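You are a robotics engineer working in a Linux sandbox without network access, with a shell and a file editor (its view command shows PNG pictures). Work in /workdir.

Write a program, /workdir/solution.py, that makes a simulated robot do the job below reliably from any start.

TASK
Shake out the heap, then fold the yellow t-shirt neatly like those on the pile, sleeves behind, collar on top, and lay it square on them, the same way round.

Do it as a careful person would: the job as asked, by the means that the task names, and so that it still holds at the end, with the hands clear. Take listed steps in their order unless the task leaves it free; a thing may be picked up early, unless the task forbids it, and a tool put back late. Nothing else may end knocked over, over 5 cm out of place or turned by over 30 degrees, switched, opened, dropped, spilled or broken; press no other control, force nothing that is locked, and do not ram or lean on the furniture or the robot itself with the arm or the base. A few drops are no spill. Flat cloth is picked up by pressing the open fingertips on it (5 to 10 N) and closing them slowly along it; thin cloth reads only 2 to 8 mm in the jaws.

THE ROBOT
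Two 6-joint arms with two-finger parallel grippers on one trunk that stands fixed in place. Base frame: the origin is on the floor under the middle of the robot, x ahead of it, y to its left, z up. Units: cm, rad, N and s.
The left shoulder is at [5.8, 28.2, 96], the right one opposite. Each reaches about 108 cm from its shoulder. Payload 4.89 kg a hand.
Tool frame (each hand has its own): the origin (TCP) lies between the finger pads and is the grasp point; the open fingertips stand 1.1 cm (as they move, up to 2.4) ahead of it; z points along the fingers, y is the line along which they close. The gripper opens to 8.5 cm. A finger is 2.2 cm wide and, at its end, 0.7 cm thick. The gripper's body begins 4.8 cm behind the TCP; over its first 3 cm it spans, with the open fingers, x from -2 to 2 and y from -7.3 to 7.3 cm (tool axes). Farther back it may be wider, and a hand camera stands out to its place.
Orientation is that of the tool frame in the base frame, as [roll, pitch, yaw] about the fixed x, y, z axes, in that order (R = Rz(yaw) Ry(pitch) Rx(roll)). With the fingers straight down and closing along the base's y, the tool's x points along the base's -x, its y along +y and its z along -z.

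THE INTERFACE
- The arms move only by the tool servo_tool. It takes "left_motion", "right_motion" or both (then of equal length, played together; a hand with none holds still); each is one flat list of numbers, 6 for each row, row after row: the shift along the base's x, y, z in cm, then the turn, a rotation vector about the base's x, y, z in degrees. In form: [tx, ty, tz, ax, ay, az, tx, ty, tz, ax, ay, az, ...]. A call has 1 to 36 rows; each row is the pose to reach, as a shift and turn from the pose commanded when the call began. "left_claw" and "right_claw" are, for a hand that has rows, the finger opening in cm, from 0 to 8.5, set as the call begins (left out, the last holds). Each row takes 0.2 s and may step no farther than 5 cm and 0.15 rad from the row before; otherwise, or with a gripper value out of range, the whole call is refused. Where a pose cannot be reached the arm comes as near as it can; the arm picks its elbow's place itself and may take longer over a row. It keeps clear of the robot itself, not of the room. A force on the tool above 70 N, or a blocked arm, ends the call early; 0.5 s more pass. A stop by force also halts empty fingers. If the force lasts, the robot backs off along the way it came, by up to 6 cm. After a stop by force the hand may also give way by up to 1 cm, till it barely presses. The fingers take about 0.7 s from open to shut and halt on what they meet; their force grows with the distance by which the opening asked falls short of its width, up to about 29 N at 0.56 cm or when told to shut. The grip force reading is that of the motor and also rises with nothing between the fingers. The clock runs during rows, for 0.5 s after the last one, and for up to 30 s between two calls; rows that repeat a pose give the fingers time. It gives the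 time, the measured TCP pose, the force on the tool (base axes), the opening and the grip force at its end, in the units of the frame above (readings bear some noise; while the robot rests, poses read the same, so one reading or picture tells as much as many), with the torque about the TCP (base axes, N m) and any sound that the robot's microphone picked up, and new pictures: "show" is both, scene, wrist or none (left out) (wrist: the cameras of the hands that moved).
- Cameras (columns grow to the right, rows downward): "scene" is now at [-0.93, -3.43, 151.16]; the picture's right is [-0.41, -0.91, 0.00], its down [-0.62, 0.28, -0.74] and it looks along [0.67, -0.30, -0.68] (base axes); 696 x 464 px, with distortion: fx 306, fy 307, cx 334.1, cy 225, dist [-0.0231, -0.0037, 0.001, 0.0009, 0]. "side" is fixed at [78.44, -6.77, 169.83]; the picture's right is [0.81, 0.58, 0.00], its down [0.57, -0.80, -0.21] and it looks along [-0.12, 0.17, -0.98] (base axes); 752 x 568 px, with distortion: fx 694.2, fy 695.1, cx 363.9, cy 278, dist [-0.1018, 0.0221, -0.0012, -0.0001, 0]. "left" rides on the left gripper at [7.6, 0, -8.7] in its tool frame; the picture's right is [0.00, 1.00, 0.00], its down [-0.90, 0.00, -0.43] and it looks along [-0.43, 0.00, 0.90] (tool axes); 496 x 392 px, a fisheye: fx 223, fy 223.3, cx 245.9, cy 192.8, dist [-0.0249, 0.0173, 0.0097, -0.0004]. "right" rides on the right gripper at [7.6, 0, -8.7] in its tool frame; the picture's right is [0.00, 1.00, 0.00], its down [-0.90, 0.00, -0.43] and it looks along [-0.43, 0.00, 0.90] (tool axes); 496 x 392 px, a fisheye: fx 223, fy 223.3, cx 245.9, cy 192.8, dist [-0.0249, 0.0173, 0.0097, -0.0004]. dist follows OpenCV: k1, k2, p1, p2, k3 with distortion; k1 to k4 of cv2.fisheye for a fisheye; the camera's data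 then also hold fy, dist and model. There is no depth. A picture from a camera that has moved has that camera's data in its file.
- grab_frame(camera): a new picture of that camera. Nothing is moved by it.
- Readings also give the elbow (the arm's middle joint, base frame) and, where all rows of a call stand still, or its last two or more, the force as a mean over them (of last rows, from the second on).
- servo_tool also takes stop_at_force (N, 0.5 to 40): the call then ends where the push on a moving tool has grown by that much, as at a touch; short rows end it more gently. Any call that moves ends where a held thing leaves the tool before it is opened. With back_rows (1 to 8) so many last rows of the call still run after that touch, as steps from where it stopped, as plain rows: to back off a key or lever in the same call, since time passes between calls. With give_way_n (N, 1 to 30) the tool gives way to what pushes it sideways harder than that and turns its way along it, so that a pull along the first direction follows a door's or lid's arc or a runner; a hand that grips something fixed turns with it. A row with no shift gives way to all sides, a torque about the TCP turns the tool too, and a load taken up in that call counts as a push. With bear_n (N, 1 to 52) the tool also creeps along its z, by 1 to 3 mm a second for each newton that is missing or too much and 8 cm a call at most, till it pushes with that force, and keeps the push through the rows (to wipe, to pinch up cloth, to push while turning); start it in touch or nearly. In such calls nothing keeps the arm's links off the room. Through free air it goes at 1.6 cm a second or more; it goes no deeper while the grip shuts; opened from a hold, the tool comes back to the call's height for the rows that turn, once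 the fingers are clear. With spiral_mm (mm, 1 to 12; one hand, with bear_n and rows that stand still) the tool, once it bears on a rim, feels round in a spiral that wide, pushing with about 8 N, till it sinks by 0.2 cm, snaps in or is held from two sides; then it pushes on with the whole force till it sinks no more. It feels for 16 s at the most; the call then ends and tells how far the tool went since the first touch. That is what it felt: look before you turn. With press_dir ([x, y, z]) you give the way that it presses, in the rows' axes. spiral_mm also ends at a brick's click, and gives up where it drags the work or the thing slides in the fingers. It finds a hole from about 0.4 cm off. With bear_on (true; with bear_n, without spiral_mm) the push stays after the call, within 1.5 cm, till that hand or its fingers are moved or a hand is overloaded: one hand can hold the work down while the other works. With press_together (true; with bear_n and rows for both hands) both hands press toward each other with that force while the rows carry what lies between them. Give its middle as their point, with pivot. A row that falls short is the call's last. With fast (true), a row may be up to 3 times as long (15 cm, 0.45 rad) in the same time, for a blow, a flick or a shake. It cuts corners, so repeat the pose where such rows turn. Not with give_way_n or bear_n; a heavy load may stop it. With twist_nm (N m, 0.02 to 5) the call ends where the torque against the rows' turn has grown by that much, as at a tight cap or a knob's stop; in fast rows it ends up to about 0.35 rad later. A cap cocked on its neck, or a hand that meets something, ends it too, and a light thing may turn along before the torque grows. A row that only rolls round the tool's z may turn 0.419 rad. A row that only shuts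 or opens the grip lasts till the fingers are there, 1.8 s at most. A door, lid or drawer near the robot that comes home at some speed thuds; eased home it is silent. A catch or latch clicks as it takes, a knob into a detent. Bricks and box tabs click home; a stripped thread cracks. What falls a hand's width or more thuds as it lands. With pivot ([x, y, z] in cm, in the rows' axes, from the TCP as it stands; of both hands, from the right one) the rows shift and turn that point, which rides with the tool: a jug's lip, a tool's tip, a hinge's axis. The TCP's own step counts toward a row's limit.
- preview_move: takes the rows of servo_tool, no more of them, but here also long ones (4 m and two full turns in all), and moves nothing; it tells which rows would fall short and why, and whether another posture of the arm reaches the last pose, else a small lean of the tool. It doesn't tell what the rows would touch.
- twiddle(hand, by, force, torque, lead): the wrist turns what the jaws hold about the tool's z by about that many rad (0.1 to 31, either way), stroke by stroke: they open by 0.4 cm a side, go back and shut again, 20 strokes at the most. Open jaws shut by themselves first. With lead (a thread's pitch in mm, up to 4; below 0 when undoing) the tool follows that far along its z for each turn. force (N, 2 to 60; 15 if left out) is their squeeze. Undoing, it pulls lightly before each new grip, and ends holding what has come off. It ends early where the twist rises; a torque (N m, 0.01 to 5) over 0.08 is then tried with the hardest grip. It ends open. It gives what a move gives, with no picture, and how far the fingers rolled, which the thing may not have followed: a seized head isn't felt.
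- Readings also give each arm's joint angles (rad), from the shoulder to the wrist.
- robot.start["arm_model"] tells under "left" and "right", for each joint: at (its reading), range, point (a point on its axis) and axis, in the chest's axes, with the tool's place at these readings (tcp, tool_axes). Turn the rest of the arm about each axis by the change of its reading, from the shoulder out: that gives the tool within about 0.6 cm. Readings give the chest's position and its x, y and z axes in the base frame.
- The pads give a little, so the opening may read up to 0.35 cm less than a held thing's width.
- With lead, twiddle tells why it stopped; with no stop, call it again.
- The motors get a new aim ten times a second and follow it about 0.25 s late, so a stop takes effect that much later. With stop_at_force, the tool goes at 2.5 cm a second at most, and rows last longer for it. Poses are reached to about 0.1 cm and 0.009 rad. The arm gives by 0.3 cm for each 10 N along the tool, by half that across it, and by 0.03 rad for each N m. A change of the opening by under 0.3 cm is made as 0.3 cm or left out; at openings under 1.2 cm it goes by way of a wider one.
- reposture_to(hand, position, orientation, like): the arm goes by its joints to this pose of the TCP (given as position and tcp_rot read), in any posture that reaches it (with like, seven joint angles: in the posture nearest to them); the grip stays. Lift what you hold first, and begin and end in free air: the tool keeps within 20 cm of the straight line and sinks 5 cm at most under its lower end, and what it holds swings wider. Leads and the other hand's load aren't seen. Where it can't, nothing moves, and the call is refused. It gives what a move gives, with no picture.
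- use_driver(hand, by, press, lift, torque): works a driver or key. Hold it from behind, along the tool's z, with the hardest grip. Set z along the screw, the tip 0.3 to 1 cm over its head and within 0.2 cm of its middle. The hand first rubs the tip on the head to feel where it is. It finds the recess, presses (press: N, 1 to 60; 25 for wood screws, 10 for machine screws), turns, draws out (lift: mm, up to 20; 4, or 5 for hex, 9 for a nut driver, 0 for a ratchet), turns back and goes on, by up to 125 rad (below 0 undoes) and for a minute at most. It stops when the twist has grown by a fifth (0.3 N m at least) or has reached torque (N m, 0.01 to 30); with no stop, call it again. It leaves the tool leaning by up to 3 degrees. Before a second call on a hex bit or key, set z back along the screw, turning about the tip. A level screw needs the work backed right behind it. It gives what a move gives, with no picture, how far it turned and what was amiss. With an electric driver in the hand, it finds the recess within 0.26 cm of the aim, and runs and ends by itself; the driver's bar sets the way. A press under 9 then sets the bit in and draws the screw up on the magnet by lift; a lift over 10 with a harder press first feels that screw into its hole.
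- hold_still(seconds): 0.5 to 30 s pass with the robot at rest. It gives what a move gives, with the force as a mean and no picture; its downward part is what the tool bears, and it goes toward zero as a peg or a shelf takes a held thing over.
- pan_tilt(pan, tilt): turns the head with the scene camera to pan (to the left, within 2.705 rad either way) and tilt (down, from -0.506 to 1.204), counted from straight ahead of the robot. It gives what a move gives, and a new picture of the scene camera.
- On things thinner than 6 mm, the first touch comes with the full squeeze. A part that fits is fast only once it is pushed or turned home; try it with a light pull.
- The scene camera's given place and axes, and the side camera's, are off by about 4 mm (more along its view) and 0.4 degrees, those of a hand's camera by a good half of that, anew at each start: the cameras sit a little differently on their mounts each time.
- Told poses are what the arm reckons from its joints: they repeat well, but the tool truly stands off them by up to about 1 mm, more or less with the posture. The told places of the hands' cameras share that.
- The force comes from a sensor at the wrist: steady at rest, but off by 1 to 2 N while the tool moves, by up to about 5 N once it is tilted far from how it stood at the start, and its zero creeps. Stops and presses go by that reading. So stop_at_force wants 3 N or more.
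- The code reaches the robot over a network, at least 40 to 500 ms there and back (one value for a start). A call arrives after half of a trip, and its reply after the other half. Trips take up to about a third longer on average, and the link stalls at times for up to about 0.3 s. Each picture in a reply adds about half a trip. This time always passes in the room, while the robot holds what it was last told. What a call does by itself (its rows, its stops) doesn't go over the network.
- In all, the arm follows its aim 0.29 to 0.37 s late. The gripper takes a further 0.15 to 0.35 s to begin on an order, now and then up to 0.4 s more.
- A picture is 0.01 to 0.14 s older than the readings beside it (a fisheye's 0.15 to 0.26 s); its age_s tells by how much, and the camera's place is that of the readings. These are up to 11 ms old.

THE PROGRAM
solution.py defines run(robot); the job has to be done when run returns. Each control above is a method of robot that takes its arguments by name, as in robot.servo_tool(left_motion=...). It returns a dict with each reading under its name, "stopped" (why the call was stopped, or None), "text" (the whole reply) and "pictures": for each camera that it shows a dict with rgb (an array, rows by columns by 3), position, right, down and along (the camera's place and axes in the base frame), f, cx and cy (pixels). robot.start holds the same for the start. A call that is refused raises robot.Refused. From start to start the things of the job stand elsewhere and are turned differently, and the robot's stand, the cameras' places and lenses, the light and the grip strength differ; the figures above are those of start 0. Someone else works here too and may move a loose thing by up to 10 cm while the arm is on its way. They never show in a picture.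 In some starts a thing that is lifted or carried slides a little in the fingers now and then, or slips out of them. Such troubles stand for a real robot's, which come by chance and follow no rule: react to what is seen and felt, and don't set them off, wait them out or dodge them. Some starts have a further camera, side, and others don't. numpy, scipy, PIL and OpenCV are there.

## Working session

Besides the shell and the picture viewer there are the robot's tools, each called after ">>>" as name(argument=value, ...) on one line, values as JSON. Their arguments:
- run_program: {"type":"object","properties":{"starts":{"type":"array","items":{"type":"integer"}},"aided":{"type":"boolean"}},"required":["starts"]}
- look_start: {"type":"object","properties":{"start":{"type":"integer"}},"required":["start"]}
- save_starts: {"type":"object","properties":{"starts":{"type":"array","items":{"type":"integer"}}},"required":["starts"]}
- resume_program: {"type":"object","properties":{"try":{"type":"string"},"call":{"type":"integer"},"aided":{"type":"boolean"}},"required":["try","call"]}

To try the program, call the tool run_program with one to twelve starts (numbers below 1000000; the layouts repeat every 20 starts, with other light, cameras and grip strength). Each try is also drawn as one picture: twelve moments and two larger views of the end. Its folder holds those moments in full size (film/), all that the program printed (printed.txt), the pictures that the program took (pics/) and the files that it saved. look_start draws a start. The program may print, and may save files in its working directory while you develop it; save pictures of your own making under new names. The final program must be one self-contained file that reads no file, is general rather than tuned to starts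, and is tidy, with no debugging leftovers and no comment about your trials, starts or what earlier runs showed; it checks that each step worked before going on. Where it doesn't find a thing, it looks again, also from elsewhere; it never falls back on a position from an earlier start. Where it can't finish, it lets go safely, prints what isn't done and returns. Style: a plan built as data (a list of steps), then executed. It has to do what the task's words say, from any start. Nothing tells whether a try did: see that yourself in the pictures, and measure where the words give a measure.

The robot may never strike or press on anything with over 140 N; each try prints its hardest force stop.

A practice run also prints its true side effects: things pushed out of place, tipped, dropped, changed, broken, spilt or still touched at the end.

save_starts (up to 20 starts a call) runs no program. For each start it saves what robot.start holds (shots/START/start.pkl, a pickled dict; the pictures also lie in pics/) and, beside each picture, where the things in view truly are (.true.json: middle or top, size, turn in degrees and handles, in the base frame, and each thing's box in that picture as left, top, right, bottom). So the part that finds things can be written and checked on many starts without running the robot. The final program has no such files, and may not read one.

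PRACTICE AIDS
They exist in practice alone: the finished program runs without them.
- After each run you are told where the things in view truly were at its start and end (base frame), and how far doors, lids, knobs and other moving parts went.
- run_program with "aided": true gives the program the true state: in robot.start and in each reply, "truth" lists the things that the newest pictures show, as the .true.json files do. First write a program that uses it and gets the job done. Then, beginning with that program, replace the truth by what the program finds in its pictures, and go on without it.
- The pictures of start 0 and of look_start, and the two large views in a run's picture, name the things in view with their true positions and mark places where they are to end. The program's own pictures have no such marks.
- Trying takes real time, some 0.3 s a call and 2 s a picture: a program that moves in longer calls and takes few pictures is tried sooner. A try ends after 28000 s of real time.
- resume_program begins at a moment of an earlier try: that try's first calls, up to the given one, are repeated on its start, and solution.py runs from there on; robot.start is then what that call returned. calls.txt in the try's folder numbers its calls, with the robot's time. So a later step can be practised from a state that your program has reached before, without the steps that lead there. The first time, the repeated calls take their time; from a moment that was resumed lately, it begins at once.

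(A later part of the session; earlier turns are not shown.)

```bash
cd /workdir && ls && wc -l src/*.py && cat solution.py && cat devrun.py && cat devx.py
```

```text
__pycache__
cam.py
dev.py
devres.py
devrun.py
devvar.py
devx.py
exp.py
fake.py
layouts.json
mont.py
pics
plc.py
runs
shots
solution.py
src
src_009
src_015
src_016
src_017
src_old
start0
tab.py
tmp
   88 src/a_head.py
  353 src/b_arm.py
  120 src/c_cam.py
  134 src/d_fit.py
  226 src/e_see.py
  331 src/f_act.py
  311 src/g_job.py
 1563 total
exec(open('/workdir/devx.py').read())
exec(open('/workdir/devrun.py').read())
CAP=335; ONCE=False
class Stop(Exception): pass
def run(robot):
    spy=Spy(robot); k=start_no(); cnt=[0]
    def save(kind,sight):
        cnt[0]+=1; n='%02d_%s'%(cnt[0],kind); im=sight.image.clip(0,255).astype(np.uint8)[...,::-1].copy(); im[~sight.seen]//=2
        pickle.dump(dict(picture=sight.picture,truth=spy.truth,corner=sight.grid.corner,size=sight.grid.size,scale=sight.grid.scale,height=sight.height,room=vars(job.room)|{'board':vars(job.room.board)},call=spy.n),open(n+'.pkl','wb'))
        cv2.putText(im,'%d %s #%d'%(k,n,spy.n),(3,14),0,.45,(255,255,255),1)
        return n,im
    def px(g,P): return tuple(int(v) for v in g.cells(np.asarray(P,float))[::-1])
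    _choose=Job.choose
    def choose(self,shirt):
        if shirt:
            n,im=save('look',shirt.sight); g=shirt.grid
            log(f'LOOK {n} area {shirt.area:.0f} print {shirt.print} yaw {shirt.print_yaw} size {shirt.size:.1f} skirt {shirt.skirt_miss:.2f}',*([[np.round(x,1).tolist() for x in shirt.edge(s)] for s in SIDES] if shirt.front else []))
            if shirt.front: cv2.line(im,px(g,shirt.front.out([0,0])),px(g,shirt.front.out([0,shirt.size])),(0,160,0),1,cv2.LINE_AA)
            cv2.imwrite(n+'.png',im)
        else: log('LOOK none')
        if spy.q['t']>CAP: raise Stop()
        r=_choose(self,shirt); number,move,way=r
        log('STEP','ABCDEF'[number],'pts',move.points.round(1).tolist(),'marks',np.round(move.marks,1).tolist(),'pinch',{h:p.round().tolist() for h,p in way.pinches.items()},'centre',way.centre.round(),'angle',round(way.angle),'span',round(way.span,1),'drag',move.swerve)
        if shirt:
            for p in move.points: cv2.circle(im,px(g,p),3,(255,0,0),1,cv2.LINE_AA)
            cv2.putText(im,'ABCDEF'[number],(3,34),0,.7,(255,255,255),2); cv2.imwrite(n+'.png',im)
        return r
    Job.choose=choose
    _pic=Eyes.picture; last=[]
    def pic(self,hand): last.append(_pic(self,hand)); return last[-1]
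    Eyes.picture=pic
    _vp=Eyes.view_pile
    def vp(self,rise,margin,*places):
        r=_vp(self,rise,margin,*places); room=self.body.room
        for p in last[-len(places):]:
            s=Sight(Grid(room.board.origin,24,8),p,room.pile_top+rise); n,im=save('pile',s)
            for t,c in ((r,(0,0,255)),(job.model,(0,160,0))):
                if t: cv2.polylines(im,[np.array([px(s.grid,p) for p in room.board.out(t.bounds.mean(0)+box(t.bounds[1]-t.bounds[0]))])],True,c,1,cv2.LINE_AA)
            cv2.imwrite(n+'.png',im)
        log('PILE',rise,'bounds',r.bounds.round(1).tolist(),'bulk',r.bulk.round(1).tolist(),'mark',r.mark if r.mark is None else r.mark.round(1),'board',room.board.origin.round(1),round(room.board.yaw,1),room.board_size.round(1),'top',round(room.pile_top,1),round(room.height,1)); return r
    Eyes.view_pile=vp
    _lw=Job.lies_well
    def lw(self):
        r=_lw(self); o=np.array([[-1],[1]])
        log('LIES',r,'beyond',(o*(self.result.bounds-self.model.bounds)).round(1).tolist(),'jut',(o*(self.result.bounds-self.result.bulk)).round(1).tolist()); log('TRUE',spy.shirt())
        return r or ONCE
    Job.lies_well=lw
    _rec=Job.recover
    def rec(self):
        log('RECOVER',sys.exc_info()[1]); return _rec(self)
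    Job.recover=rec
    job=Job(spy)
    try:
        r=job.work(); log('RESULT',r); print('RESULT',r)
    except Stop: log('CAPPED'); print('CAPPED')
    except Exception as e:
        log(traceback.format_exc()); print('ERR',repr(e))
    log('END t',spy.q['t'],[t for t in spy.truth or [] if 'shirt' in t['name']])
import time,os,json,pickle,sys,traceback
src=''.join(open('/workdir/src/'+f).read() for f in sorted(os.listdir('/workdir/src')) if f.endswith('.py'))
if os.path.basename(os.getcwd())[:1].isdigit(): open('core.py','w').write(src)
exec(compile(src,'core.py','exec'))
LAY=json.load(open('/workdir/layouts.json'))
def log(*a):
    with open('log.txt','a') as f: print(*a,file=f)
def start_no(): return int(''.join(c for c in os.getcwd().split('start')[-1].split('_')[0] if c.isdigit()))
def yl(r):
    _,y,z=Rotation.from_euler('xyz',r).as_matrix().T; t=np.degrees(np.arccos(np.clip(-z[2],-1,1)))*unit(z[:2]); y=Rotation.from_rotvec([*across(t),0],degrees=True).apply(y)
    return int(wrap(bearing(y)-90)),int(t[0]),int(t[1])
class Spy:
    def __init__(s,robot):
        s._r=robot; s.start=robot.start if 'arm_model' in robot.start else {**robot.start,'arm_model':pickle.load(open(f'/workdir/shots/{start_no()%20}/start.pkl','rb'))['arm_model']}; s.Refused=robot.Refused; s.n=0; s.t0=time.time(); s.truth=robot.start.get('truth'); s.q=robot.start; s.c=time.process_time()
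    def shirt(s):
        x=[t for t in s.truth or [] if t['name']=='yellow t-shirt']; return x[0] if x else None
    def __getattr__(s,name):
        def f(**kw):
            cpu=time.process_time()-s.c; r=getattr(s._r,name)(**kw); s.n+=1
            if 'left_position' in r: s.q=r
            if r.get('truth'): s.truth=r['truth']
            q=s.q; T=s.shirt()
            o={k:(round(v,1) if isinstance(v,float) else v) for k,v in kw.items() if 'motion' not in k and k not in('press_dir','right_claw')}
            log(f"#{s.n} {name[:5]} {max([len(v)//6 for k,v in kw.items() if 'motion' in k]+[0])} {o} c{cpu:.1f} w{time.time()-s.t0:.0f} t{q['t']} {(r['stopped'] or '')[:70]}",*[f"|{h[0]} {np.round(q[h+'_position'],1).tolist()} {yl(q[h+'_tcp_rot'])} F{q[h+'_ft_force']} w{q[h+'_width']}" for h in HANDS if h+'_motion' in kw],
                *[l for l in r['text'].split('\n') if ':' not in l[:22] and not l.startswith(('left joints','right joints')) or 'short' in l][:2])
            if T and r.get('truth') and 'show' in kw: log('      own',T['own_corners'],'neck',T['neck'],'open',T['lies_open'],'top',T['top_z'])
            s.c=time.process_time()
            return r
        return f
def true_room(k):
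    l=LAY[str(k%20)]; return Room(74.0,l['xb']-80,l['xb'],l['ye'],l['ye']+110,Frame([l['px'],l['py']],l['yaw']),np.array([24.,29]),79.0,np.zeros((0,2)))
```

```bash
cd /workdir && cat src/a_head.py src/b_arm.py
```

```text
"""Shakes out a t-shirt, folds it and lays it on the pile of folded ones.

The shirt is spread face up, each side is tucked under along a line from hem to
shoulder, and the strip is lifted by its middle, so that the hem falls behind the
chest, and laid on the pile. After each move a hand's camera shows how it lies.

Lengths are in cm and angles in degrees, in the base frame. A hand's pose is
[x, y, z, yaw, tilt x, tilt y]: the fingers point down and close across the
heading `yaw`, and then the whole hand leans so that they point toward `tilt`.
"""
import heapq
import itertools
from contextlib import suppress
from dataclasses import dataclass, replace

import cv2
import numpy as np
from scipy import ndimage, optimize
from scipy.spatial.transform import Rotation

HANDS = ("left", "right")


class Setback(Exception):
    """A step did not work; another look may find a way on."""


def heading(degrees):
    angle = np.radians(degrees)
    return np.stack([np.cos(angle), np.sin(angle)], -1)


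def bearing(vector):
    vector = np.asarray(vector)
    return np.degrees(np.arctan2(vector[..., 1], vector[..., 0]))


def wrap(degrees, period=360.0):
    return (degrees + period / 2) % period - period / 2


def length(vector):
    return np.linalg.norm(vector, axis=-1)


def unit(vector):
    return vector / (length(vector)[..., None] + 1e-9)


def across(vector):
    """The vector turned a quarter to the left."""
    return np.stack([-vector[..., 1], vector[..., 0]], -1)


def lattice(*ranges):
    """All combinations of some values, one in each row."""
    return np.stack(np.meshgrid(*ranges, indexing="ij"), -1).reshape(-1, len(ranges))


def at_height(points, height):
    return np.concatenate([points, np.full(np.shape(points)[:-1] + (1,), height)], -1)


def spaced(polygon, gap, closed=True):
    """Points evenly along a polygon's edges."""
    corners = np.vstack([polygon, polygon[:1]]) if closed else np.asarray(polygon)
    run = np.concatenate([[0], np.cumsum(length(np.diff(corners, axis=0)))])
    marks = np.linspace(0, run[-1], max(int(run[-1] / gap), 3), endpoint=not closed)
    return np.stack([np.interp(marks, run, corners[:, k]) for k in range(2)], 1)


def box(size):
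    return np.array([(-1, -1), (1, -1), (1, 1), (-1, 1)]) * np.asarray(size) / 2


class Frame:
    """Axes on the table: the second runs along a heading, the first to the right of that."""

    def __init__(self, origin, yaw):
        self.origin, self.yaw = np.asarray(origin, float), float(yaw)
        self.axes = np.array([-across(heading(yaw)), heading(yaw)])

    def out(self, points):
        return self.origin + np.asarray(points, float) @ self.axes

    def into(self, points):
        return (points - self.origin) @ self.axes.T


# ---------------------------------------------------------------- the arms

UPPER_ARM, FOREARM, WRIST_LINK, HAND_LENGTH = 42.5, 39.2, 10.0, 24.2
SHOULDER_OFFSET, WRIST_OFFSET = 13.8, 13.3
LEAST_SPAN, LEAST_RADIUS = 14.0, 25.5
LEANS = np.array(sorted(np.arange(-30.0, 86.0, 3.0), key=abs))


def tool_axes(poses):
    way, tilt = heading(poses[..., 3]), poses[..., 4:]
    angle, axis = np.radians(length(tilt))[..., None], at_height(-across(unit(tilt)), 0.0)
    upright = at_height(-way, 0.0), at_height(across(way), 0.0), at_height(0 * way, -1.0)
    return [v * np.cos(angle) + np.cross(axis, v) * np.sin(angle)
            + axis * (axis * v).sum(-1, keepdims=True) * (1 - np.cos(angle)) for v in upright]


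class Arm:
    """Where an arm's links are for a pose of its hand, with the elbow up."""

    def __init__(self, start, hand):
        self.side = 1.0 if hand == "left" else -1.0
        self.base = np.add(start["arm_model"][hand]["point"][0], start["chest position"])

    def azimuth(self, point):
        return bearing(np.asarray(point)[..., :2] - self.base[:2])

    def reach(self, points, height, most_lean):
        """How far inside the arm's reach points at a height are, if the hand may lean outward."""
        lean = np.radians(np.linspace(0, most_lean, 12))
        rise = height - self.base[2] + HAND_LENGTH * np.cos(lean) - WRIST_LINK * np.sin(lean)
        wrist = np.sqrt(np.maximum((UPPER_ARM + FOREARM - 1) ** 2 - rise ** 2, 0)) + WRIST_LINK * np.cos(lean)
        farthest = (np.hypot(wrist, WRIST_OFFSET) + HAND_LENGTH * np.sin(lean)).max()
        radius = length(points - self.base[:2])
        return np.minimum(farthest - radius, radius - LEAST_RADIUS - 2)

    def wrist(self, poses):
        """The wrist's two joints, the arm's plane, and the reach that is left."""
        x, _, z = tool_axes(poses)
        outer = poses[..., :3] - HAND_LENGTH * z
        radius = np.maximum(length((outer - self.base)[..., :2]), WRIST_OFFSET + 1)
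        turn = self.azimuth(outer) + self.side * np.degrees(np.arcsin(WRIST_OFFSET / radius))
        normal = at_height(across(heading(turn)), 0.0)
        link = np.cross(z, normal)
        bend = length(link)
        link = unit(link)
        inner = outer - WRIST_LINK * link
        span = length(inner + self.side * WRIST_OFFSET * normal - self.base)
        spare = np.minimum.reduce([
            UPPER_ARM + FOREARM - 0.8 - span, span - LEAST_SPAN, radius - LEAST_RADIUS, 40 * (bend - 0.5),
            150 * ((x * -link).sum(-1) + 0.96), 88 - length(poses[..., 4:])])
        return outer, inner, normal, spare

    def least_lean(self, poses, spare=1.0):
        """The poses, leaning as much more, outward or inward, as it takes to reach them."""
        poses = np.array(poses, float)
        flat = poses.reshape(-1, 6)
        short = self.wrist(flat)[3] < spare
        trials = np.repeat(flat[short, None], len(LEANS), 1)
        trials[..., 4:] += LEANS[:, None] * heading(self.azimuth(trials))
        flat[short] = trials[np.arange(len(trials)), np.argmax(np.minimum(self.wrist(trials)[3], spare), 1)]
        return poses

    def balls(self, poses):
        """Spheres that cover the arm: their centres and radii."""
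        x, y, z = tool_axes(poses)
        outer, inner, normal, _ = self.wrist(poses)
        inward = -self.side * normal
        hinge = inner - WRIST_OFFSET * inward
        span = np.minimum(length(hinge - self.base), UPPER_ARM + FOREARM)[..., None]
        way = unit(hinge - self.base)
        along = (span ** 2 + UPPER_ARM ** 2 - FOREARM ** 2) / (2 * span)
        rise = np.sqrt(np.maximum(UPPER_ARM ** 2 - along ** 2, 0))
        elbow = self.base + along * way + rise * np.cross(way, normal)
        shoulder, knee = self.base + SHOULDER_OFFSET * inward, elbow + SHOULDER_OFFSET * inward
        tcp = poses[..., :3]
        parts = [(shoulder + (knee - shoulder) * k / 7, {0: 8.8, 7: 7.4}.get(k, 7.2)) for k in range(8)]
        parts += [(self.base + 0 * tcp, 9.0), (knee + 2 * inward, 6.2), (elbow + 6 * inward, 6.2)]
        parts += [(elbow + (hinge - elbow) * k / 7, 6.2 if k == 0 else 4.6) for k in range(8)]
        parts += [(hinge - 2 * inward, 4.5), ((hinge + inner) / 2, 4.3),
                  (inner + 0.2 * (inner - outer), 4.6), ((inner + outer) / 2, 4.3)]
        parts += [(tcp - back * z, 4.6) for back in (26, 20, 15)] + [(tcp - 10 * z, 3.9)]
        parts += [(tcp - 15 * z - 4 * x, 2.6), (tcp - 9.8 * z + 8.1 * x, 3.2)]
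        parts += [(tcp - 6.5 * z + side * 4.7 * y, 2.5) for side in (1, -1)]
        parts += [(tcp - 1.0 * z + side * 1.5 * y, 1.3) for side in (1, -1)]
        return np.stack([p for p, _ in parts], -2), np.array([r for _, r in parts])


@dataclass
class Room:
    """The table, the wall behind it, the pile on its board and whatever else lies about."""
    height: float
    front: float
    back: float
    right: float
    left: float
    board: Frame
    board_size: np.ndarray
    pile_top: float
    clutter: np.ndarray

    def off_pile(self, points):
        out = abs(self.board.into(points[..., :2])) - self.board_size / 2
        return length(np.maximum(out, 0)) + np.minimum(out.max(-1), 0)

    def off_things(self, points):
        gaps = [length(points - thing) - 3.0 for thing in self.clutter]
        return np.minimum.reduce([self.off_pile(points), *gaps])

    def inside(self, points):
        x, y = points[..., 0], points[..., 1]
        return np.minimum.reduce([x - self.front, self.back - x, y - self.right, self.left - y])

    def onto_table(self, points):
        return np.clip(points, [self.front + 2.5, self.right + 1.5], [self.back - 1.5, self.left - 1.5])

    def clearance(self, centres, radii):
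        above, beside = centres[..., 2] - self.pile_top - 1.0, self.off_pile(centres) - 0.8
        pile = np.where(beside > 0, np.hypot(beside, np.maximum(above, 0)), above)
        gaps = np.minimum.reduce([centres[..., 2] - self.height, self.back - 2 - centres[..., 0], pile])
        return (gaps - radii).min(-1)


def by_hand(keys):
    return {hand: [key[hand] for key in keys] for hand in keys[0]}


class Body:
    """Both arms: builds paths, checks them and plays them on the robot."""

    def __init__(self, robot):
        self.robot, self.state = robot, robot.start
        self.arms = {hand: Arm(robot.start, hand) for hand in HANDS}
        self.room = None

    def call(self, name, **arguments):
        try:
            reply = getattr(self.robot, name)(**arguments)
        except self.robot.Refused as refusal:
            raise Setback(f"the robot refused: {refusal}") from None
        if "left_position" in reply:
            self.state = reply
        return reply

    def turn(self, hand):
        return Rotation.from_euler("xyz", self.state[hand + "_tcp_rot"])

    def pose(self, hand):
        _, y, z = self.turn(hand).as_matrix().T
        place = self.state[hand + "_position"]
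        tilt = np.degrees(np.arccos(np.clip(-z[2], -1, 1))) * unit(z[:2])
        y = Rotation.from_rotvec([*across(tilt), 0], degrees=True).apply(y)
        azimuth = self.arms[hand].azimuth(place)
        return np.array([*place, azimuth + wrap(bearing(y) - 90 - azimuth), *tilt])

    def poses(self, hands=HANDS):
        return {hand: self.pose(hand) for hand in hands}

    def width(self, hand):
        return self.state[hand + "_width"]

    def options(self, hand, point, yaw, stiff, sway):
        """The best poses at a point that are in reach and clear of the room, and their costs.

        `stiff` is how many degrees of lean one degree off the yaw is worth. With `sway` both
        fingertips stay at the same height, and the hand leans as nearly by that much as it can."""
        arm = self.arms[hand]
        if sway is not None:
            twist, lean = lattice(np.arange(-90, 91, 7.5), np.arange(-25, 46, 5.0)).T
            tilt = lean[:, None] * heading(yaw + twist)
            lean = lean - sway
        else:
            twist, lean, way = lattice(np.arange(-90, 91, 30.0), np.arange(0, 86, 6.0), np.arange(0, 360, 30.0)).T
            twist, lean, way = (values[(lean > 0) | (way == 0)] for values in (twist, lean, way))
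            tilt = lean[:, None] * heading(arm.azimuth(point) + way)
        trials = np.column_stack([np.tile(point, (len(tilt), 1)), yaw + twist, tilt])
        reach = arm.wrist(trials)[3] - 1e3 * (abs(trials[:, 3] - arm.azimuth(point)) > 165)
        cost = stiff * abs(twist) + abs(lean) + 25 * np.maximum(1.0 - reach, 0) + 1e3 * (reach < 0)
        order = np.argsort(cost)[:48]
        trials, cost = trials[order], cost[order]
        if self.room is not None:
            gaps = self.room.clearance(*arm.balls(trials))
            cost += (gaps < 0) * (500 - 50 * gaps)
        order = np.argsort(cost)
        return trials[order], cost[order]

    def stances(self, points, yaws, stiff, sways=None):
        """The best poses for one or both hands that keep the arms off each other."""
        choices = {hand: self.options(hand, point, yaws[hand], stiff, sways and sways[hand])
                   for hand, point in points.items()}
        poses = {hand: trials[0] for hand, (trials, _) in choices.items()}
        if len(poses) == 1 or self.apart(poses["left"], poses["right"]) > 0.5:
            return poses
        (lefts, left_cost), (rights, right_cost) = choices["left"], choices["right"]
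        gaps = self.apart(lefts[:, None], rights[None])
        cost = left_cost[:, None] + right_cost + 60 * np.maximum(0.5 - gaps, 0)
        i, j = np.unravel_index(cost.argmin(), cost.shape)
        return {"left": lefts[i], "right": rights[j]}

    def apart(self, left, right):
        """The room that poses of the two hands leave between the arms."""
        (a, a_radii), (b, b_radii) = self.arms["left"].balls(left), self.arms["right"].balls(right)
        square = (a * a).sum(-1)[..., None] + (b * b).sum(-1)[..., None, :] - 2 * a @ np.swapaxes(b, -1, -2)
        return (np.sqrt(np.maximum(square, 0)) - a_radii[:, None] - b_radii).min((-2, -1)) - 2.5

    def route(self, keys, begin=None, step=4.7, swing=7.8):
        """Rows through key poses (a list for each hand), at most a step apart."""
        begin = begin or self.poses()
        hands = list(keys)
        knots = np.stack([np.array([begin[hand], *keys[hand]], float) for hand in hands], 1)
        shares = np.linspace(0, 1, 9)[1:, None, None]
        fine = np.concatenate([knots[:1]] + [a + (b - a) * shares for a, b in zip(knots, knots[1:])])
        for i, hand in enumerate(hands):
            fine[1:-1, i] = self.arms[hand].least_lean(fine[1:-1, i], 0.3)
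        change = np.diff(fine, axis=0)
        turned = abs(change[..., 3]) + length(change[..., 4:])
        need = np.maximum(length(change[..., :3]) / step, turned / swing).max(1).reshape(-1, 8) + 1e-6
        need *= (np.ceil(need.sum(1) - 0.02).clip(1) / need.sum(1))[:, None]
        clock = np.concatenate([[0], np.cumsum(need)])
        ticks = np.arange(1, round(clock[-1]) + 1)
        return {hand: np.stack([np.interp(ticks, clock, fine[:, i, k]) for k in range(6)], 1)
                for i, hand in enumerate(hands)}

    def margin(self, rows, begin=None, caution=0.0):
        """The least room that is left along the rows: below zero they cannot be played."""
        begin = begin or self.poses()
        gaps = [0.7 * (self.apart(*(rows.get(hand, begin[hand][None]) for hand in HANDS)).min() - caution)]
        for hand, poses in rows.items():
            gaps.append(self.arms[hand].wrist(poses)[3].min())
            if self.room is not None:
                gaps.append(self.room.clearance(*self.arms[hand].balls(poses)).min())
        return min(gaps)

    def course_margin(self, keys):
        """The margin along key poses from the first on, with a hand that has none parked."""
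        begin = {**{hand: self.parked(hand) for hand in HANDS}, **keys[0]}
        return self.margin(self.route(by_hand(keys), begin, step=7.0, swing=15.0), begin)

    def play(self, rows, show=None, **options):
        count = len(next(iter(rows.values())))
        for first in range(0, count, 36):
            for hand, poses in rows.items():
                poses = poses[first:first + 36]
                turns = Rotation.from_matrix(np.stack(tool_axes(poses), -1)) * self.turn(hand).inv()
                shifts = poses[:, :3] - self.state[hand + "_position"]
                options[hand + "_motion"] = np.hstack([shifts, turns.as_rotvec(degrees=True)]).ravel().tolist()
            if show and first + 36 >= count:
                options["show"] = show
            reply = self.call("servo_tool", **options)
            if reply["stopped"]:
                break
            if any(length(self.pose(hand)[:3] - poses[:first + 36][-1, :3]) > 2.0 for hand, poses in rows.items()):
                raise Setback("a move fell short")
        return reply

    def go(self, keys, step=4.7, claw=None, rest=0, **options):
        """Moves through key poses (each for one or both hands); a setback if the hands don't arrive."""
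        rows = self.route(by_hand(keys), step=step)
        rows = {hand: np.vstack([poses] + [poses[-1]] * rest) for hand, poses in rows.items()}
        if claw is not None:
            options.update({hand + "_claw": claw for hand in rows})
        reply = self.play(rows, **options)
        if reply["stopped"]:
            raise Setback("a move was stopped: " + reply["stopped"])
        return reply

    def nudge(self, hands, shift=(0.0, 0.0), rows=1, claw=None, **options):
        """Shifts hands a little along the table, or holds them still."""
        for hand in hands:
            options[hand + "_motion"] = [float(value) for k in range(1, rows + 1)
                                         for value in (*np.multiply(shift, k / rows), 0, 0, 0, 0)]
            if claw is not None:
                options[hand + "_claw"] = claw
        return self.call("servo_tool", **options)

    def above(self, poses, rise):
        return {hand: self.arms[hand].least_lean(pose + [0, 0, rise, 0, 0, 0]) for hand, pose in poses.items()}

    def parked(self, hand):
        yaw = 35.0 if hand == "left" else -5.0
        return np.array([*(self.arms[hand].base[:2] + 52 * heading(yaw)), 108.0, yaw, 0.0, 0.0])

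    def stations(self, hand, begin, goal):
        """Where an empty hand may pass: over its start, over its goal, and at places to its own side."""
        arm, floor = self.arms[hand], self.room.height + 14 if self.room is not None else 0.0
        ends = [np.array([*pose[:2], max(pose[2], floor), *pose[3:]]) for pose in (begin, goal)]
        asides = [[*(pose[:2] + 20 * arm.side * across(heading(arm.azimuth(pose)))), pose[2] + 8, pose[3], 0, 0]
                  for pose in ends]
        return arm.least_lean([*ends, self.parked(hand), *asides])

    def way_to(self, goals, caution):
        """Key poses that take both hands to their goals by the shortest clear way."""
        begin = self.poses()
        stations = [self.stations(hand, begin[hand], goals[hand]) for hand in HANDS]
        rows = [np.maximum(length(gaps[..., :3]) / 4.7, length(gaps[..., 3:]) / 7.8)
                for gaps in (poses[:, None] - poses for poses in stations)]

        def key(node):
            return {hand: poses[k] for hand, poses, k in zip(HANDS, stations, node)}

        def time(a, b):
            return 1 + max(rows[0][a[0], b[0]], rows[1][a[1], b[1]])

        def squeeze_between(a, b):
            margin = self.margin(self.route(by_hand([key(b)]), key(a)), key(a), caution)
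            given = [self.margin({}, key(end), caution) for end in {a, b} & {(0, 0), goal}]
            return max(min([0.0, *given]) - margin - 0.2, 0)

        nodes, goal = set(itertools.product(range(len(stations[0])), repeat=2)), (1, 1)
        queue = [(0.0, 0.0, [(0, 0)], 0.0)]
        while True:
            guess, cost, path, squeeze = heapq.heappop(queue)
            if path[-1] not in nodes:
                continue
            if squeeze < 0:
                squeeze = squeeze_between(*path[-2:])
                heapq.heappush(queue, (guess + 60 * squeeze, cost + 60 * squeeze, path, squeeze))
            elif squeeze > 1.5 + caution:
                raise Setback("there is no clear way for the arms")
            elif path[-1] == goal:
                break
            else:
                nodes.remove(path[-1])
                for node in nodes:
                    reached = cost + time(path[-1], node)
                    heapq.heappush(queue, (reached + time(node, goal) - (node == goal), reached, path + [node], -1.0))
        keys = [begin]
        for poses in (*map(key, path), goals):
            if max(abs(poses[hand] - keys[-1][hand]).max() for hand in HANDS) > 0.3:
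                keys.append(poses)
        return keys[1:] or [goals]

    def part(self):
        """Moves the arms a little off each other."""
        shifts = np.pad(lattice([-6, 0, 6], [-6, 0, 6], [1.5, 5]), ((0, 0), (0, 3)))
        trials, cramped = [], []
        for hand, arm in self.arms.items():
            trials.append(arm.least_lean(self.pose(hand) + shifts))
            gaps = [arm.wrist(trials[-1])[3]] + [room.clearance(*arm.balls(trials[-1])) for room in [self.room] if room]
            cramped.append(-np.min(gaps, 0).clip(None, 0))
        merit = self.apart(trials[0][:, None], trials[1][None]) - 20 * np.add.outer(*cramped)
        best = np.unravel_index(merit.argmax(), merit.shape)
        with suppress(Setback):
            self.go([{hand: poses[k] for hand, poses, k in zip(HANDS, trials, best)}])

    def transit(self, goals, **options):
        """Takes the hands to their goals, by a wider way if the first is blocked; one that has no goal parks."""
        goals = {hand: goals.get(hand, self.parked(hand)) for hand in HANDS}
        for caution in (0.0, 3.0):
            with suppress(Setback):
                return self.go(self.way_to(goals, caution), **options)
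            self.part()
        raise Setback("there is no clear way for the arms")
```

```bash
cd /workdir && cat src/c_cam.py src/d_fit.py
```

```text
# ---------------------------------------------------------------- the cameras

def lens(offsets):
    """Where a fisheye shows offsets (right, down, along), in radians from its middle."""
    radius = length(offsets[..., :2])
    return unit(offsets[..., :2]) * np.arctan2(radius, offsets[..., 2])[..., None]


def in_view(angles, opening=8.5):
    """How far directions are from the rim of a hand camera's picture and from the gripper in it."""
    side, down = abs(angles[..., 0]), angles[..., 1]
    inner = 0.038 * opening - 0.04
    finger = np.maximum.reduce([0.04 + 0.008 * opening - down, inner - side,
                                np.minimum(side - inner - 0.15 - 1.2 * down, 0.3 - down)])
    return np.minimum.reduce([1.06 - length(angles), down + 0.85, 0.53 - down, finger])


def project(picture, points):
    """Pixel places of points in a hand camera's picture, and whether it shows them."""
    angles = lens((points - picture["position"]) @ np.array([picture[axis] for axis in ("right", "down", "along")]).T)
    square = (angles ** 2).sum(-1, keepdims=True)
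    bent = angles * np.polyval([*picture["dist"][::-1], 1.0], square)
    pixels = bent * [picture["f"], picture["fy"]] + [picture["cx"], picture["cy"]]
    framed = ((pixels >= 1) & (pixels <= np.subtract(picture["rgb"].shape[1::-1], 2))).all(-1)
    return pixels, framed & (in_view(angles, picture["opening"]) > 0)


class Grid:
    """A square of a level plane, as seen from above: x runs up the rows and y to the left."""

    def __init__(self, centre, half, scale):
        self.scale, self.size = scale, int(2 * half * scale)
        self.corner = np.asarray(centre[:2], float) + half
        steps = np.arange(self.size) / scale
        self.points = self.corner - np.stack(np.meshgrid(steps, steps, indexing="ij"), -1)

    def cells(self, points):
        return (self.corner - points) * self.scale

    def at(self, image, points):
        cells = np.moveaxis(self.cells(np.asarray(points, float)), -1, 0)
        return ndimage.map_coordinates(image, cells.reshape(2, -1), order=1, mode="nearest").reshape(cells.shape[1:])

    def view(self, picture, height):
        """The picture laid on the plane at a height, and the cells that it shows."""
        pixels, seen = project(picture, at_height(self.points, height))
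        pixels = pixels.astype(np.float32)
        return cv2.remap(picture["rgb"], pixels[..., 0], pixels[..., 1], cv2.INTER_CUBIC).astype(np.float32), seen

    def fill(self, points):
        """The cells within the convex hull of points."""
        mask = np.zeros((self.size, self.size), np.uint8)
        hull = cv2.convexHull(np.round(self.cells(points)[:, ::-1] * 16).astype(np.int32))
        return cv2.fillConvexPoly(mask, hull, 1, shift=4) > 0

    def outline(self, mask):
        contours = cv2.findContours(mask.astype(np.uint8), cv2.RETR_EXTERNAL, cv2.CHAIN_APPROX_NONE)[0]
        return self.corner - max(contours, key=len)[:, 0, ::-1] / self.scale

    def depth(self, mask):
        """Distance from the mask's edge: above zero inside it, below zero outside."""
        inner, outer = (cv2.distanceTransform(m.astype(np.uint8), cv2.DIST_L2, 5) for m in (mask, ~mask))
        return np.where(mask, inner - 0.5, 0.5 - outer) / self.scale

    def area(self, mask):
        return mask.sum() / self.scale ** 2

    def opened(self, mask, radius):
        """The mask without the parts that are too narrow for a disc."""
        core = self.depth(mask) > radius
        return mask & (self.depth(core) >= -radius) if core.any() else core

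    def pieces(self, mask, least):
        """The mask's connected parts of at least an area, the largest first."""
        labels, count = ndimage.label(mask)
        sizes = np.bincount(labels.ravel(), minlength=count + 1)[1:] / self.scale ** 2
        return [labels == k + 1 for k in np.argsort(-sizes) if sizes[k] >= least]


def tints(image):
    """For each cell, the logarithms of red and blue against green, and that of green."""
    red, green, blue = np.moveaxis(np.log(cv2.GaussianBlur(image, (0, 0), 0.7).clip(0) + 4), -1, 0)
    return np.dstack([red - green, blue - green, green])


class Sight:
    """A picture laid on a level plane, and what is yellow or blue in it."""

    def __init__(self, grid, picture, height):
        self.grid, self.picture, self.height = grid, picture, height
        self.image, self.seen = grid.view(picture, height)
        self.tint = tints(self.image)
        self.red, self.blue, self.light = np.moveaxis(self.tint - picture["ground"], -1, 0)
        glare = np.clip((self.image[..., 1] - 170) / 60, 0, 1)
        self.yellow = self.seen & (self.blue < 0.12 * glare - 0.32) & (self.red < 0.33) & (self.light > -1.7)
        self.azure = self.seen & (self.blue - self.red > 0.55) & (self.light > -1.2)

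    def shadow_of(self, polygon, top):
        """The cells that a block on the plane covers in this view."""
        eye = self.picture["position"]
        cast = eye[:2] + (polygon - eye[:2]) * (eye[2] - self.height) / (eye[2] - top)
        return self.grid.fill(np.vstack([polygon, cast]))


def ground_tint(picture):
    """The tint of the table: the commonest one of the warm, fairly light parts of a picture."""
    tint = tints(picture["rgb"].astype(np.float32))[::3, ::3].reshape(-1, 3)
    warmth = tint[:, 0] - tint[:, 1]
    wood = (warmth > 0.12) & (tint[:, 1] > -0.45) & (tint[:, 2] > np.percentile(tint[:, 2], 55))
    return np.median(tint[wood] if wood.sum() > 200 else tint, 0)


def rectangle(points, yaw):
    """The smallest rectangle round points: its frame, turned as near as can be to a heading, and size."""
    angle = cv2.minAreaRect(points.astype(np.float32))[2]
    frame = Frame([0, 0], yaw + wrap(angle - yaw, 90))
    low, high = frame.into(points).min(0), frame.into(points).max(0)
    return Frame(frame.out((low + high) / 2), frame.yaw), high - low


# ---------------------------------------------------------------- the shape of a t-shirt

# Half the outline of a t-shirt that lies flat: across from its middle, and up from its hem.
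PATTERN = np.array([(0, 0), (17.6, 0), (17.6, 28.8), (21, 27.6), (26.3, 36.3), (14.6, 43.6), (6.5, 46.8),
                    (5.8, 47.8), (3, 46.3), (0, 45.9)])
HALF_WIDTH, SHIRT_LENGTH = PATTERN[1, 0], PATTERN[:, 1].max()
CHEST = 22.0   # from the print's middle to the collar's tips
SIDES = (1, -1)


def mirrored(points):
    return np.vstack([points, np.asarray(points)[::-1] * [-1, 1]])


def refine(misses, guesses, scales):
    fits = [optimize.least_squares(lambda step: misses(guess + step * scales), np.ones(len(scales)), loss="cauchy",
                                   f_scale=0.6, diff_step=0.05, max_nfev=20) for guess in np.subtract(guesses, scales)]
    best = int(np.argmin([fit.cost for fit in fits]))
    return guesses[best] + (fits[best].x - 1) * scales, fits[best].fun


def find_print(sight, within):
    """The middle of the print within a mask, and the heading from its dark part to its red one."""
    grid = sight.grid
    ink = ndimage.binary_opening(within & sight.seen & ~sight.yellow, iterations=2)
    around = sight.yellow & (grid.depth(ink) > -2.5)
    if not around.any():
        return None, None
    dark = (sight.red < 0.2) & (sight.blue > -0.17) & (sight.light < np.median(sight.light[around]) - 0.35)
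    reds, darks = grid.pieces(ink & (sight.red > 0.33), 4), grid.pieces(ink & dark, 12)
    if not reds and not darks:
        return None, None
    middles = [grid.points[pieces[0]].mean(0) for pieces in (reds, darks) if pieces]
    whole = len(middles) == 2 and 4 < length(middles[0] - middles[1]) < 10
    return np.mean(middles, 0), bearing(middles[0] - middles[1]) if whole else None


class Shirt:
    """How the shirt lies on the table, as far as a picture tells."""

    def __init__(self, sight, mask):
        self.sight, self.grid, self.mask = sight, sight.grid, mask
        self.depth, self.area = self.grid.depth(mask), self.grid.area(mask)
        self.outline = spaced(self.grid.outline(mask), 0.5)
        self.centre = self.grid.points[mask].mean(0)
        self.print, self.print_yaw = find_print(sight, mask)
        self.skirt, self.skirt_miss = self.fit_skirt() if self.area > 850 else (None, np.inf)
        self.front, self.size = self.fit_front() if self.print_yaw is not None else (None, 0.0)

    def within(self, points):
        return self.grid.at(self.depth, points)

    def inset(self, point, distance):
        """A place a little inside a point of the outline, and the heading into the cloth there."""
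        near = self.mask & (length(self.grid.points - point) < 4.5)
        inward = unit(self.grid.points[near].mean(0) - point)
        return point + distance * inward, bearing(inward)

    def tips(self):
        """The middles and areas of the narrow ends that stick out of a heap."""
        narrow = ndimage.binary_opening(self.mask & ~self.grid.opened(self.mask, 2.6), iterations=2)
        return [(self.grid.points[piece].mean(0), self.grid.area(piece)) for piece in self.grid.pieces(narrow, 0.4)]

    def corners(self):
        """The two points of the outline that are farthest apart, and the one farthest from their line."""
        gaps = length(self.outline[:, None] - self.outline)
        first, second = self.outline[list(np.unravel_index(gaps.argmax(), gaps.shape))]
        return first, second, self.outline[abs((self.outline - first) @ across(second - first)).argmax()]

    def extent(self, frame, places, axis):
        """Where the cloth begins and ends along one axis of a frame, at places on the other."""
        steps = np.arange(-32.0, 56.0, 0.2)
        points = np.stack(np.broadcast_arrays(steps, np.reshape(places, (-1, 1)))[::1 - 2 * axis], -1)
        cloth = self.within(frame.out(points)) > 0
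        return steps[cloth.argmax(1)] * cloth.any(1), steps[::-1][cloth[:, ::-1].argmax(1)] * cloth.any(1)

    def fit_skirt(self):
        """The frame in which the hem and the sides next to it lie open, if they do, and how far they are off it."""
        edges = mirrored(spaced([(0.5, 0), (HALF_WIDTH, 0), (HALF_WIDTH, 20)], 1.5, False))
        bare = mirrored(spaced([(0.5, -3), (HALF_WIDTH + 3, -3), (HALF_WIDTH + 3, 18)], 3.0, False))
        inner = lattice(np.arange(-13, 14, 6.5), np.arange(4, 23, 6.0))
        shifts = lattice(np.arange(-6, 7, 2.0), np.arange(-28, -11, 2.0))[:, None]
        trials = []
        for yaw in np.arange(0, 360, 6.0):
            frame = Frame(self.centre, yaw)
            on, off, under = (self.within(frame.out(part + shifts)) for part in (edges, bare, inner))
            cost = abs(on).clip(0, 3).mean(1) + (off + 1).clip(0, 3).mean(1) + (1 - under).clip(0, 3).mean(1)
            if self.print is not None:
                cost += 0.15 * abs(frame.into(self.print)[0] - shifts[:, 0, 0])
            if self.print_yaw is not None:
                cost += abs(wrap(yaw - self.print_yaw)) > 50
            trials.append((cost.min(), *frame.out(shifts[cost.argmin(), 0]), yaw))
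        pose, misses = refine(lambda pose: self.within(Frame(pose[:2], pose[2]).out(edges)),
                              np.array([min(trials)[1:]]), np.array([1, 1, 3]))
        miss = abs(misses).clip(0, 4).mean()
        frame = Frame(pose[:2], pose[2])
        corners = frame.into(self.hem_corners(frame))
        square = corners[0, 0] - corners[1, 0] < 36.5 and abs(corners[:, 1] - 1).max() < 3.0
        return frame if square and miss < (1.4 if self.area > 1420 else 1.12) else None, miss

    def hem_corners(self, frame):
        aside, up = frame.into(self.outline).T
        return self.outline[[np.argmax(side * aside - 1.1 * up) for side in SIDES]]

    def fit_front(self):
        """If the shirt lies face up at full length: its frame, from print, collar and hem, and that length."""
        hem = spaced([(-7.5, 0), (7.5, 0)], 1.0, False)
        collar = mirrored(spaced([(8.0, 46.2), *PATTERN[6:]], 0.7, False)) - [0, SHIRT_LENGTH]
        sides = lattice([-HALF_WIDTH, HALF_WIDTH], [3, 6, 9, 12])

        def misses(pose):
            frame, (size, hem_skew, collar_skew) = Frame(pose[:2], pose[2]), pose[3:]
            edges = np.vstack([hem + hem[:, ::-1] * hem_skew, collar + collar[:, :1] * [0, collar_skew] + [0, size]])
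            priors = [2 * frame.into(self.print)[0], 5 * hem_skew, 8 * collar_skew]
            return np.concatenate([self.within(frame.out(edges)), priors, self.within(frame.out(sides)).clip(-2.5, 2.5)])

        guesses = []
        for turn in (-8, 0, 8):
            frame = Frame(self.print, self.print_yaw + turn)
            low, high = (np.median(ends) for ends in self.extent(frame, [-2, 0, 2], 1))
            guesses.append([*frame.out([0, low]), frame.yaw, high - low + 1.8, 0, 0])
        pose, miss = refine(misses, np.array(guesses), np.array([1, 1, 2, 1, 0.05, 0.05]))
        frame, size = Frame(pose[:2], pose[2]), pose[3]
        whole = abs(size - SHIRT_LENGTH + 0.6) < 4.2 and abs(size - frame.into(self.print)[1] - CHEST) < 2.0
        flat = abs(miss[:-len(sides)]).mean() < 0.5 and abs(pose[4:]).max() < 0.22
        return (frame, size) if whole and flat else (None, 0.0)

    def edge(self, side):
        """A side's edge as a line (its distance from the middle at hem and collar), and its greatest bulge."""
        levels = np.linspace(2.5, self.size - 5.5, 40)
        distances = side * self.extent(self.front, levels, 0)[int(side > 0)]
        line = np.polyfit(levels, distances, 1)
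        return np.polyval(line, [0, self.size]), abs(distances - np.polyval(line, levels)).max()
```

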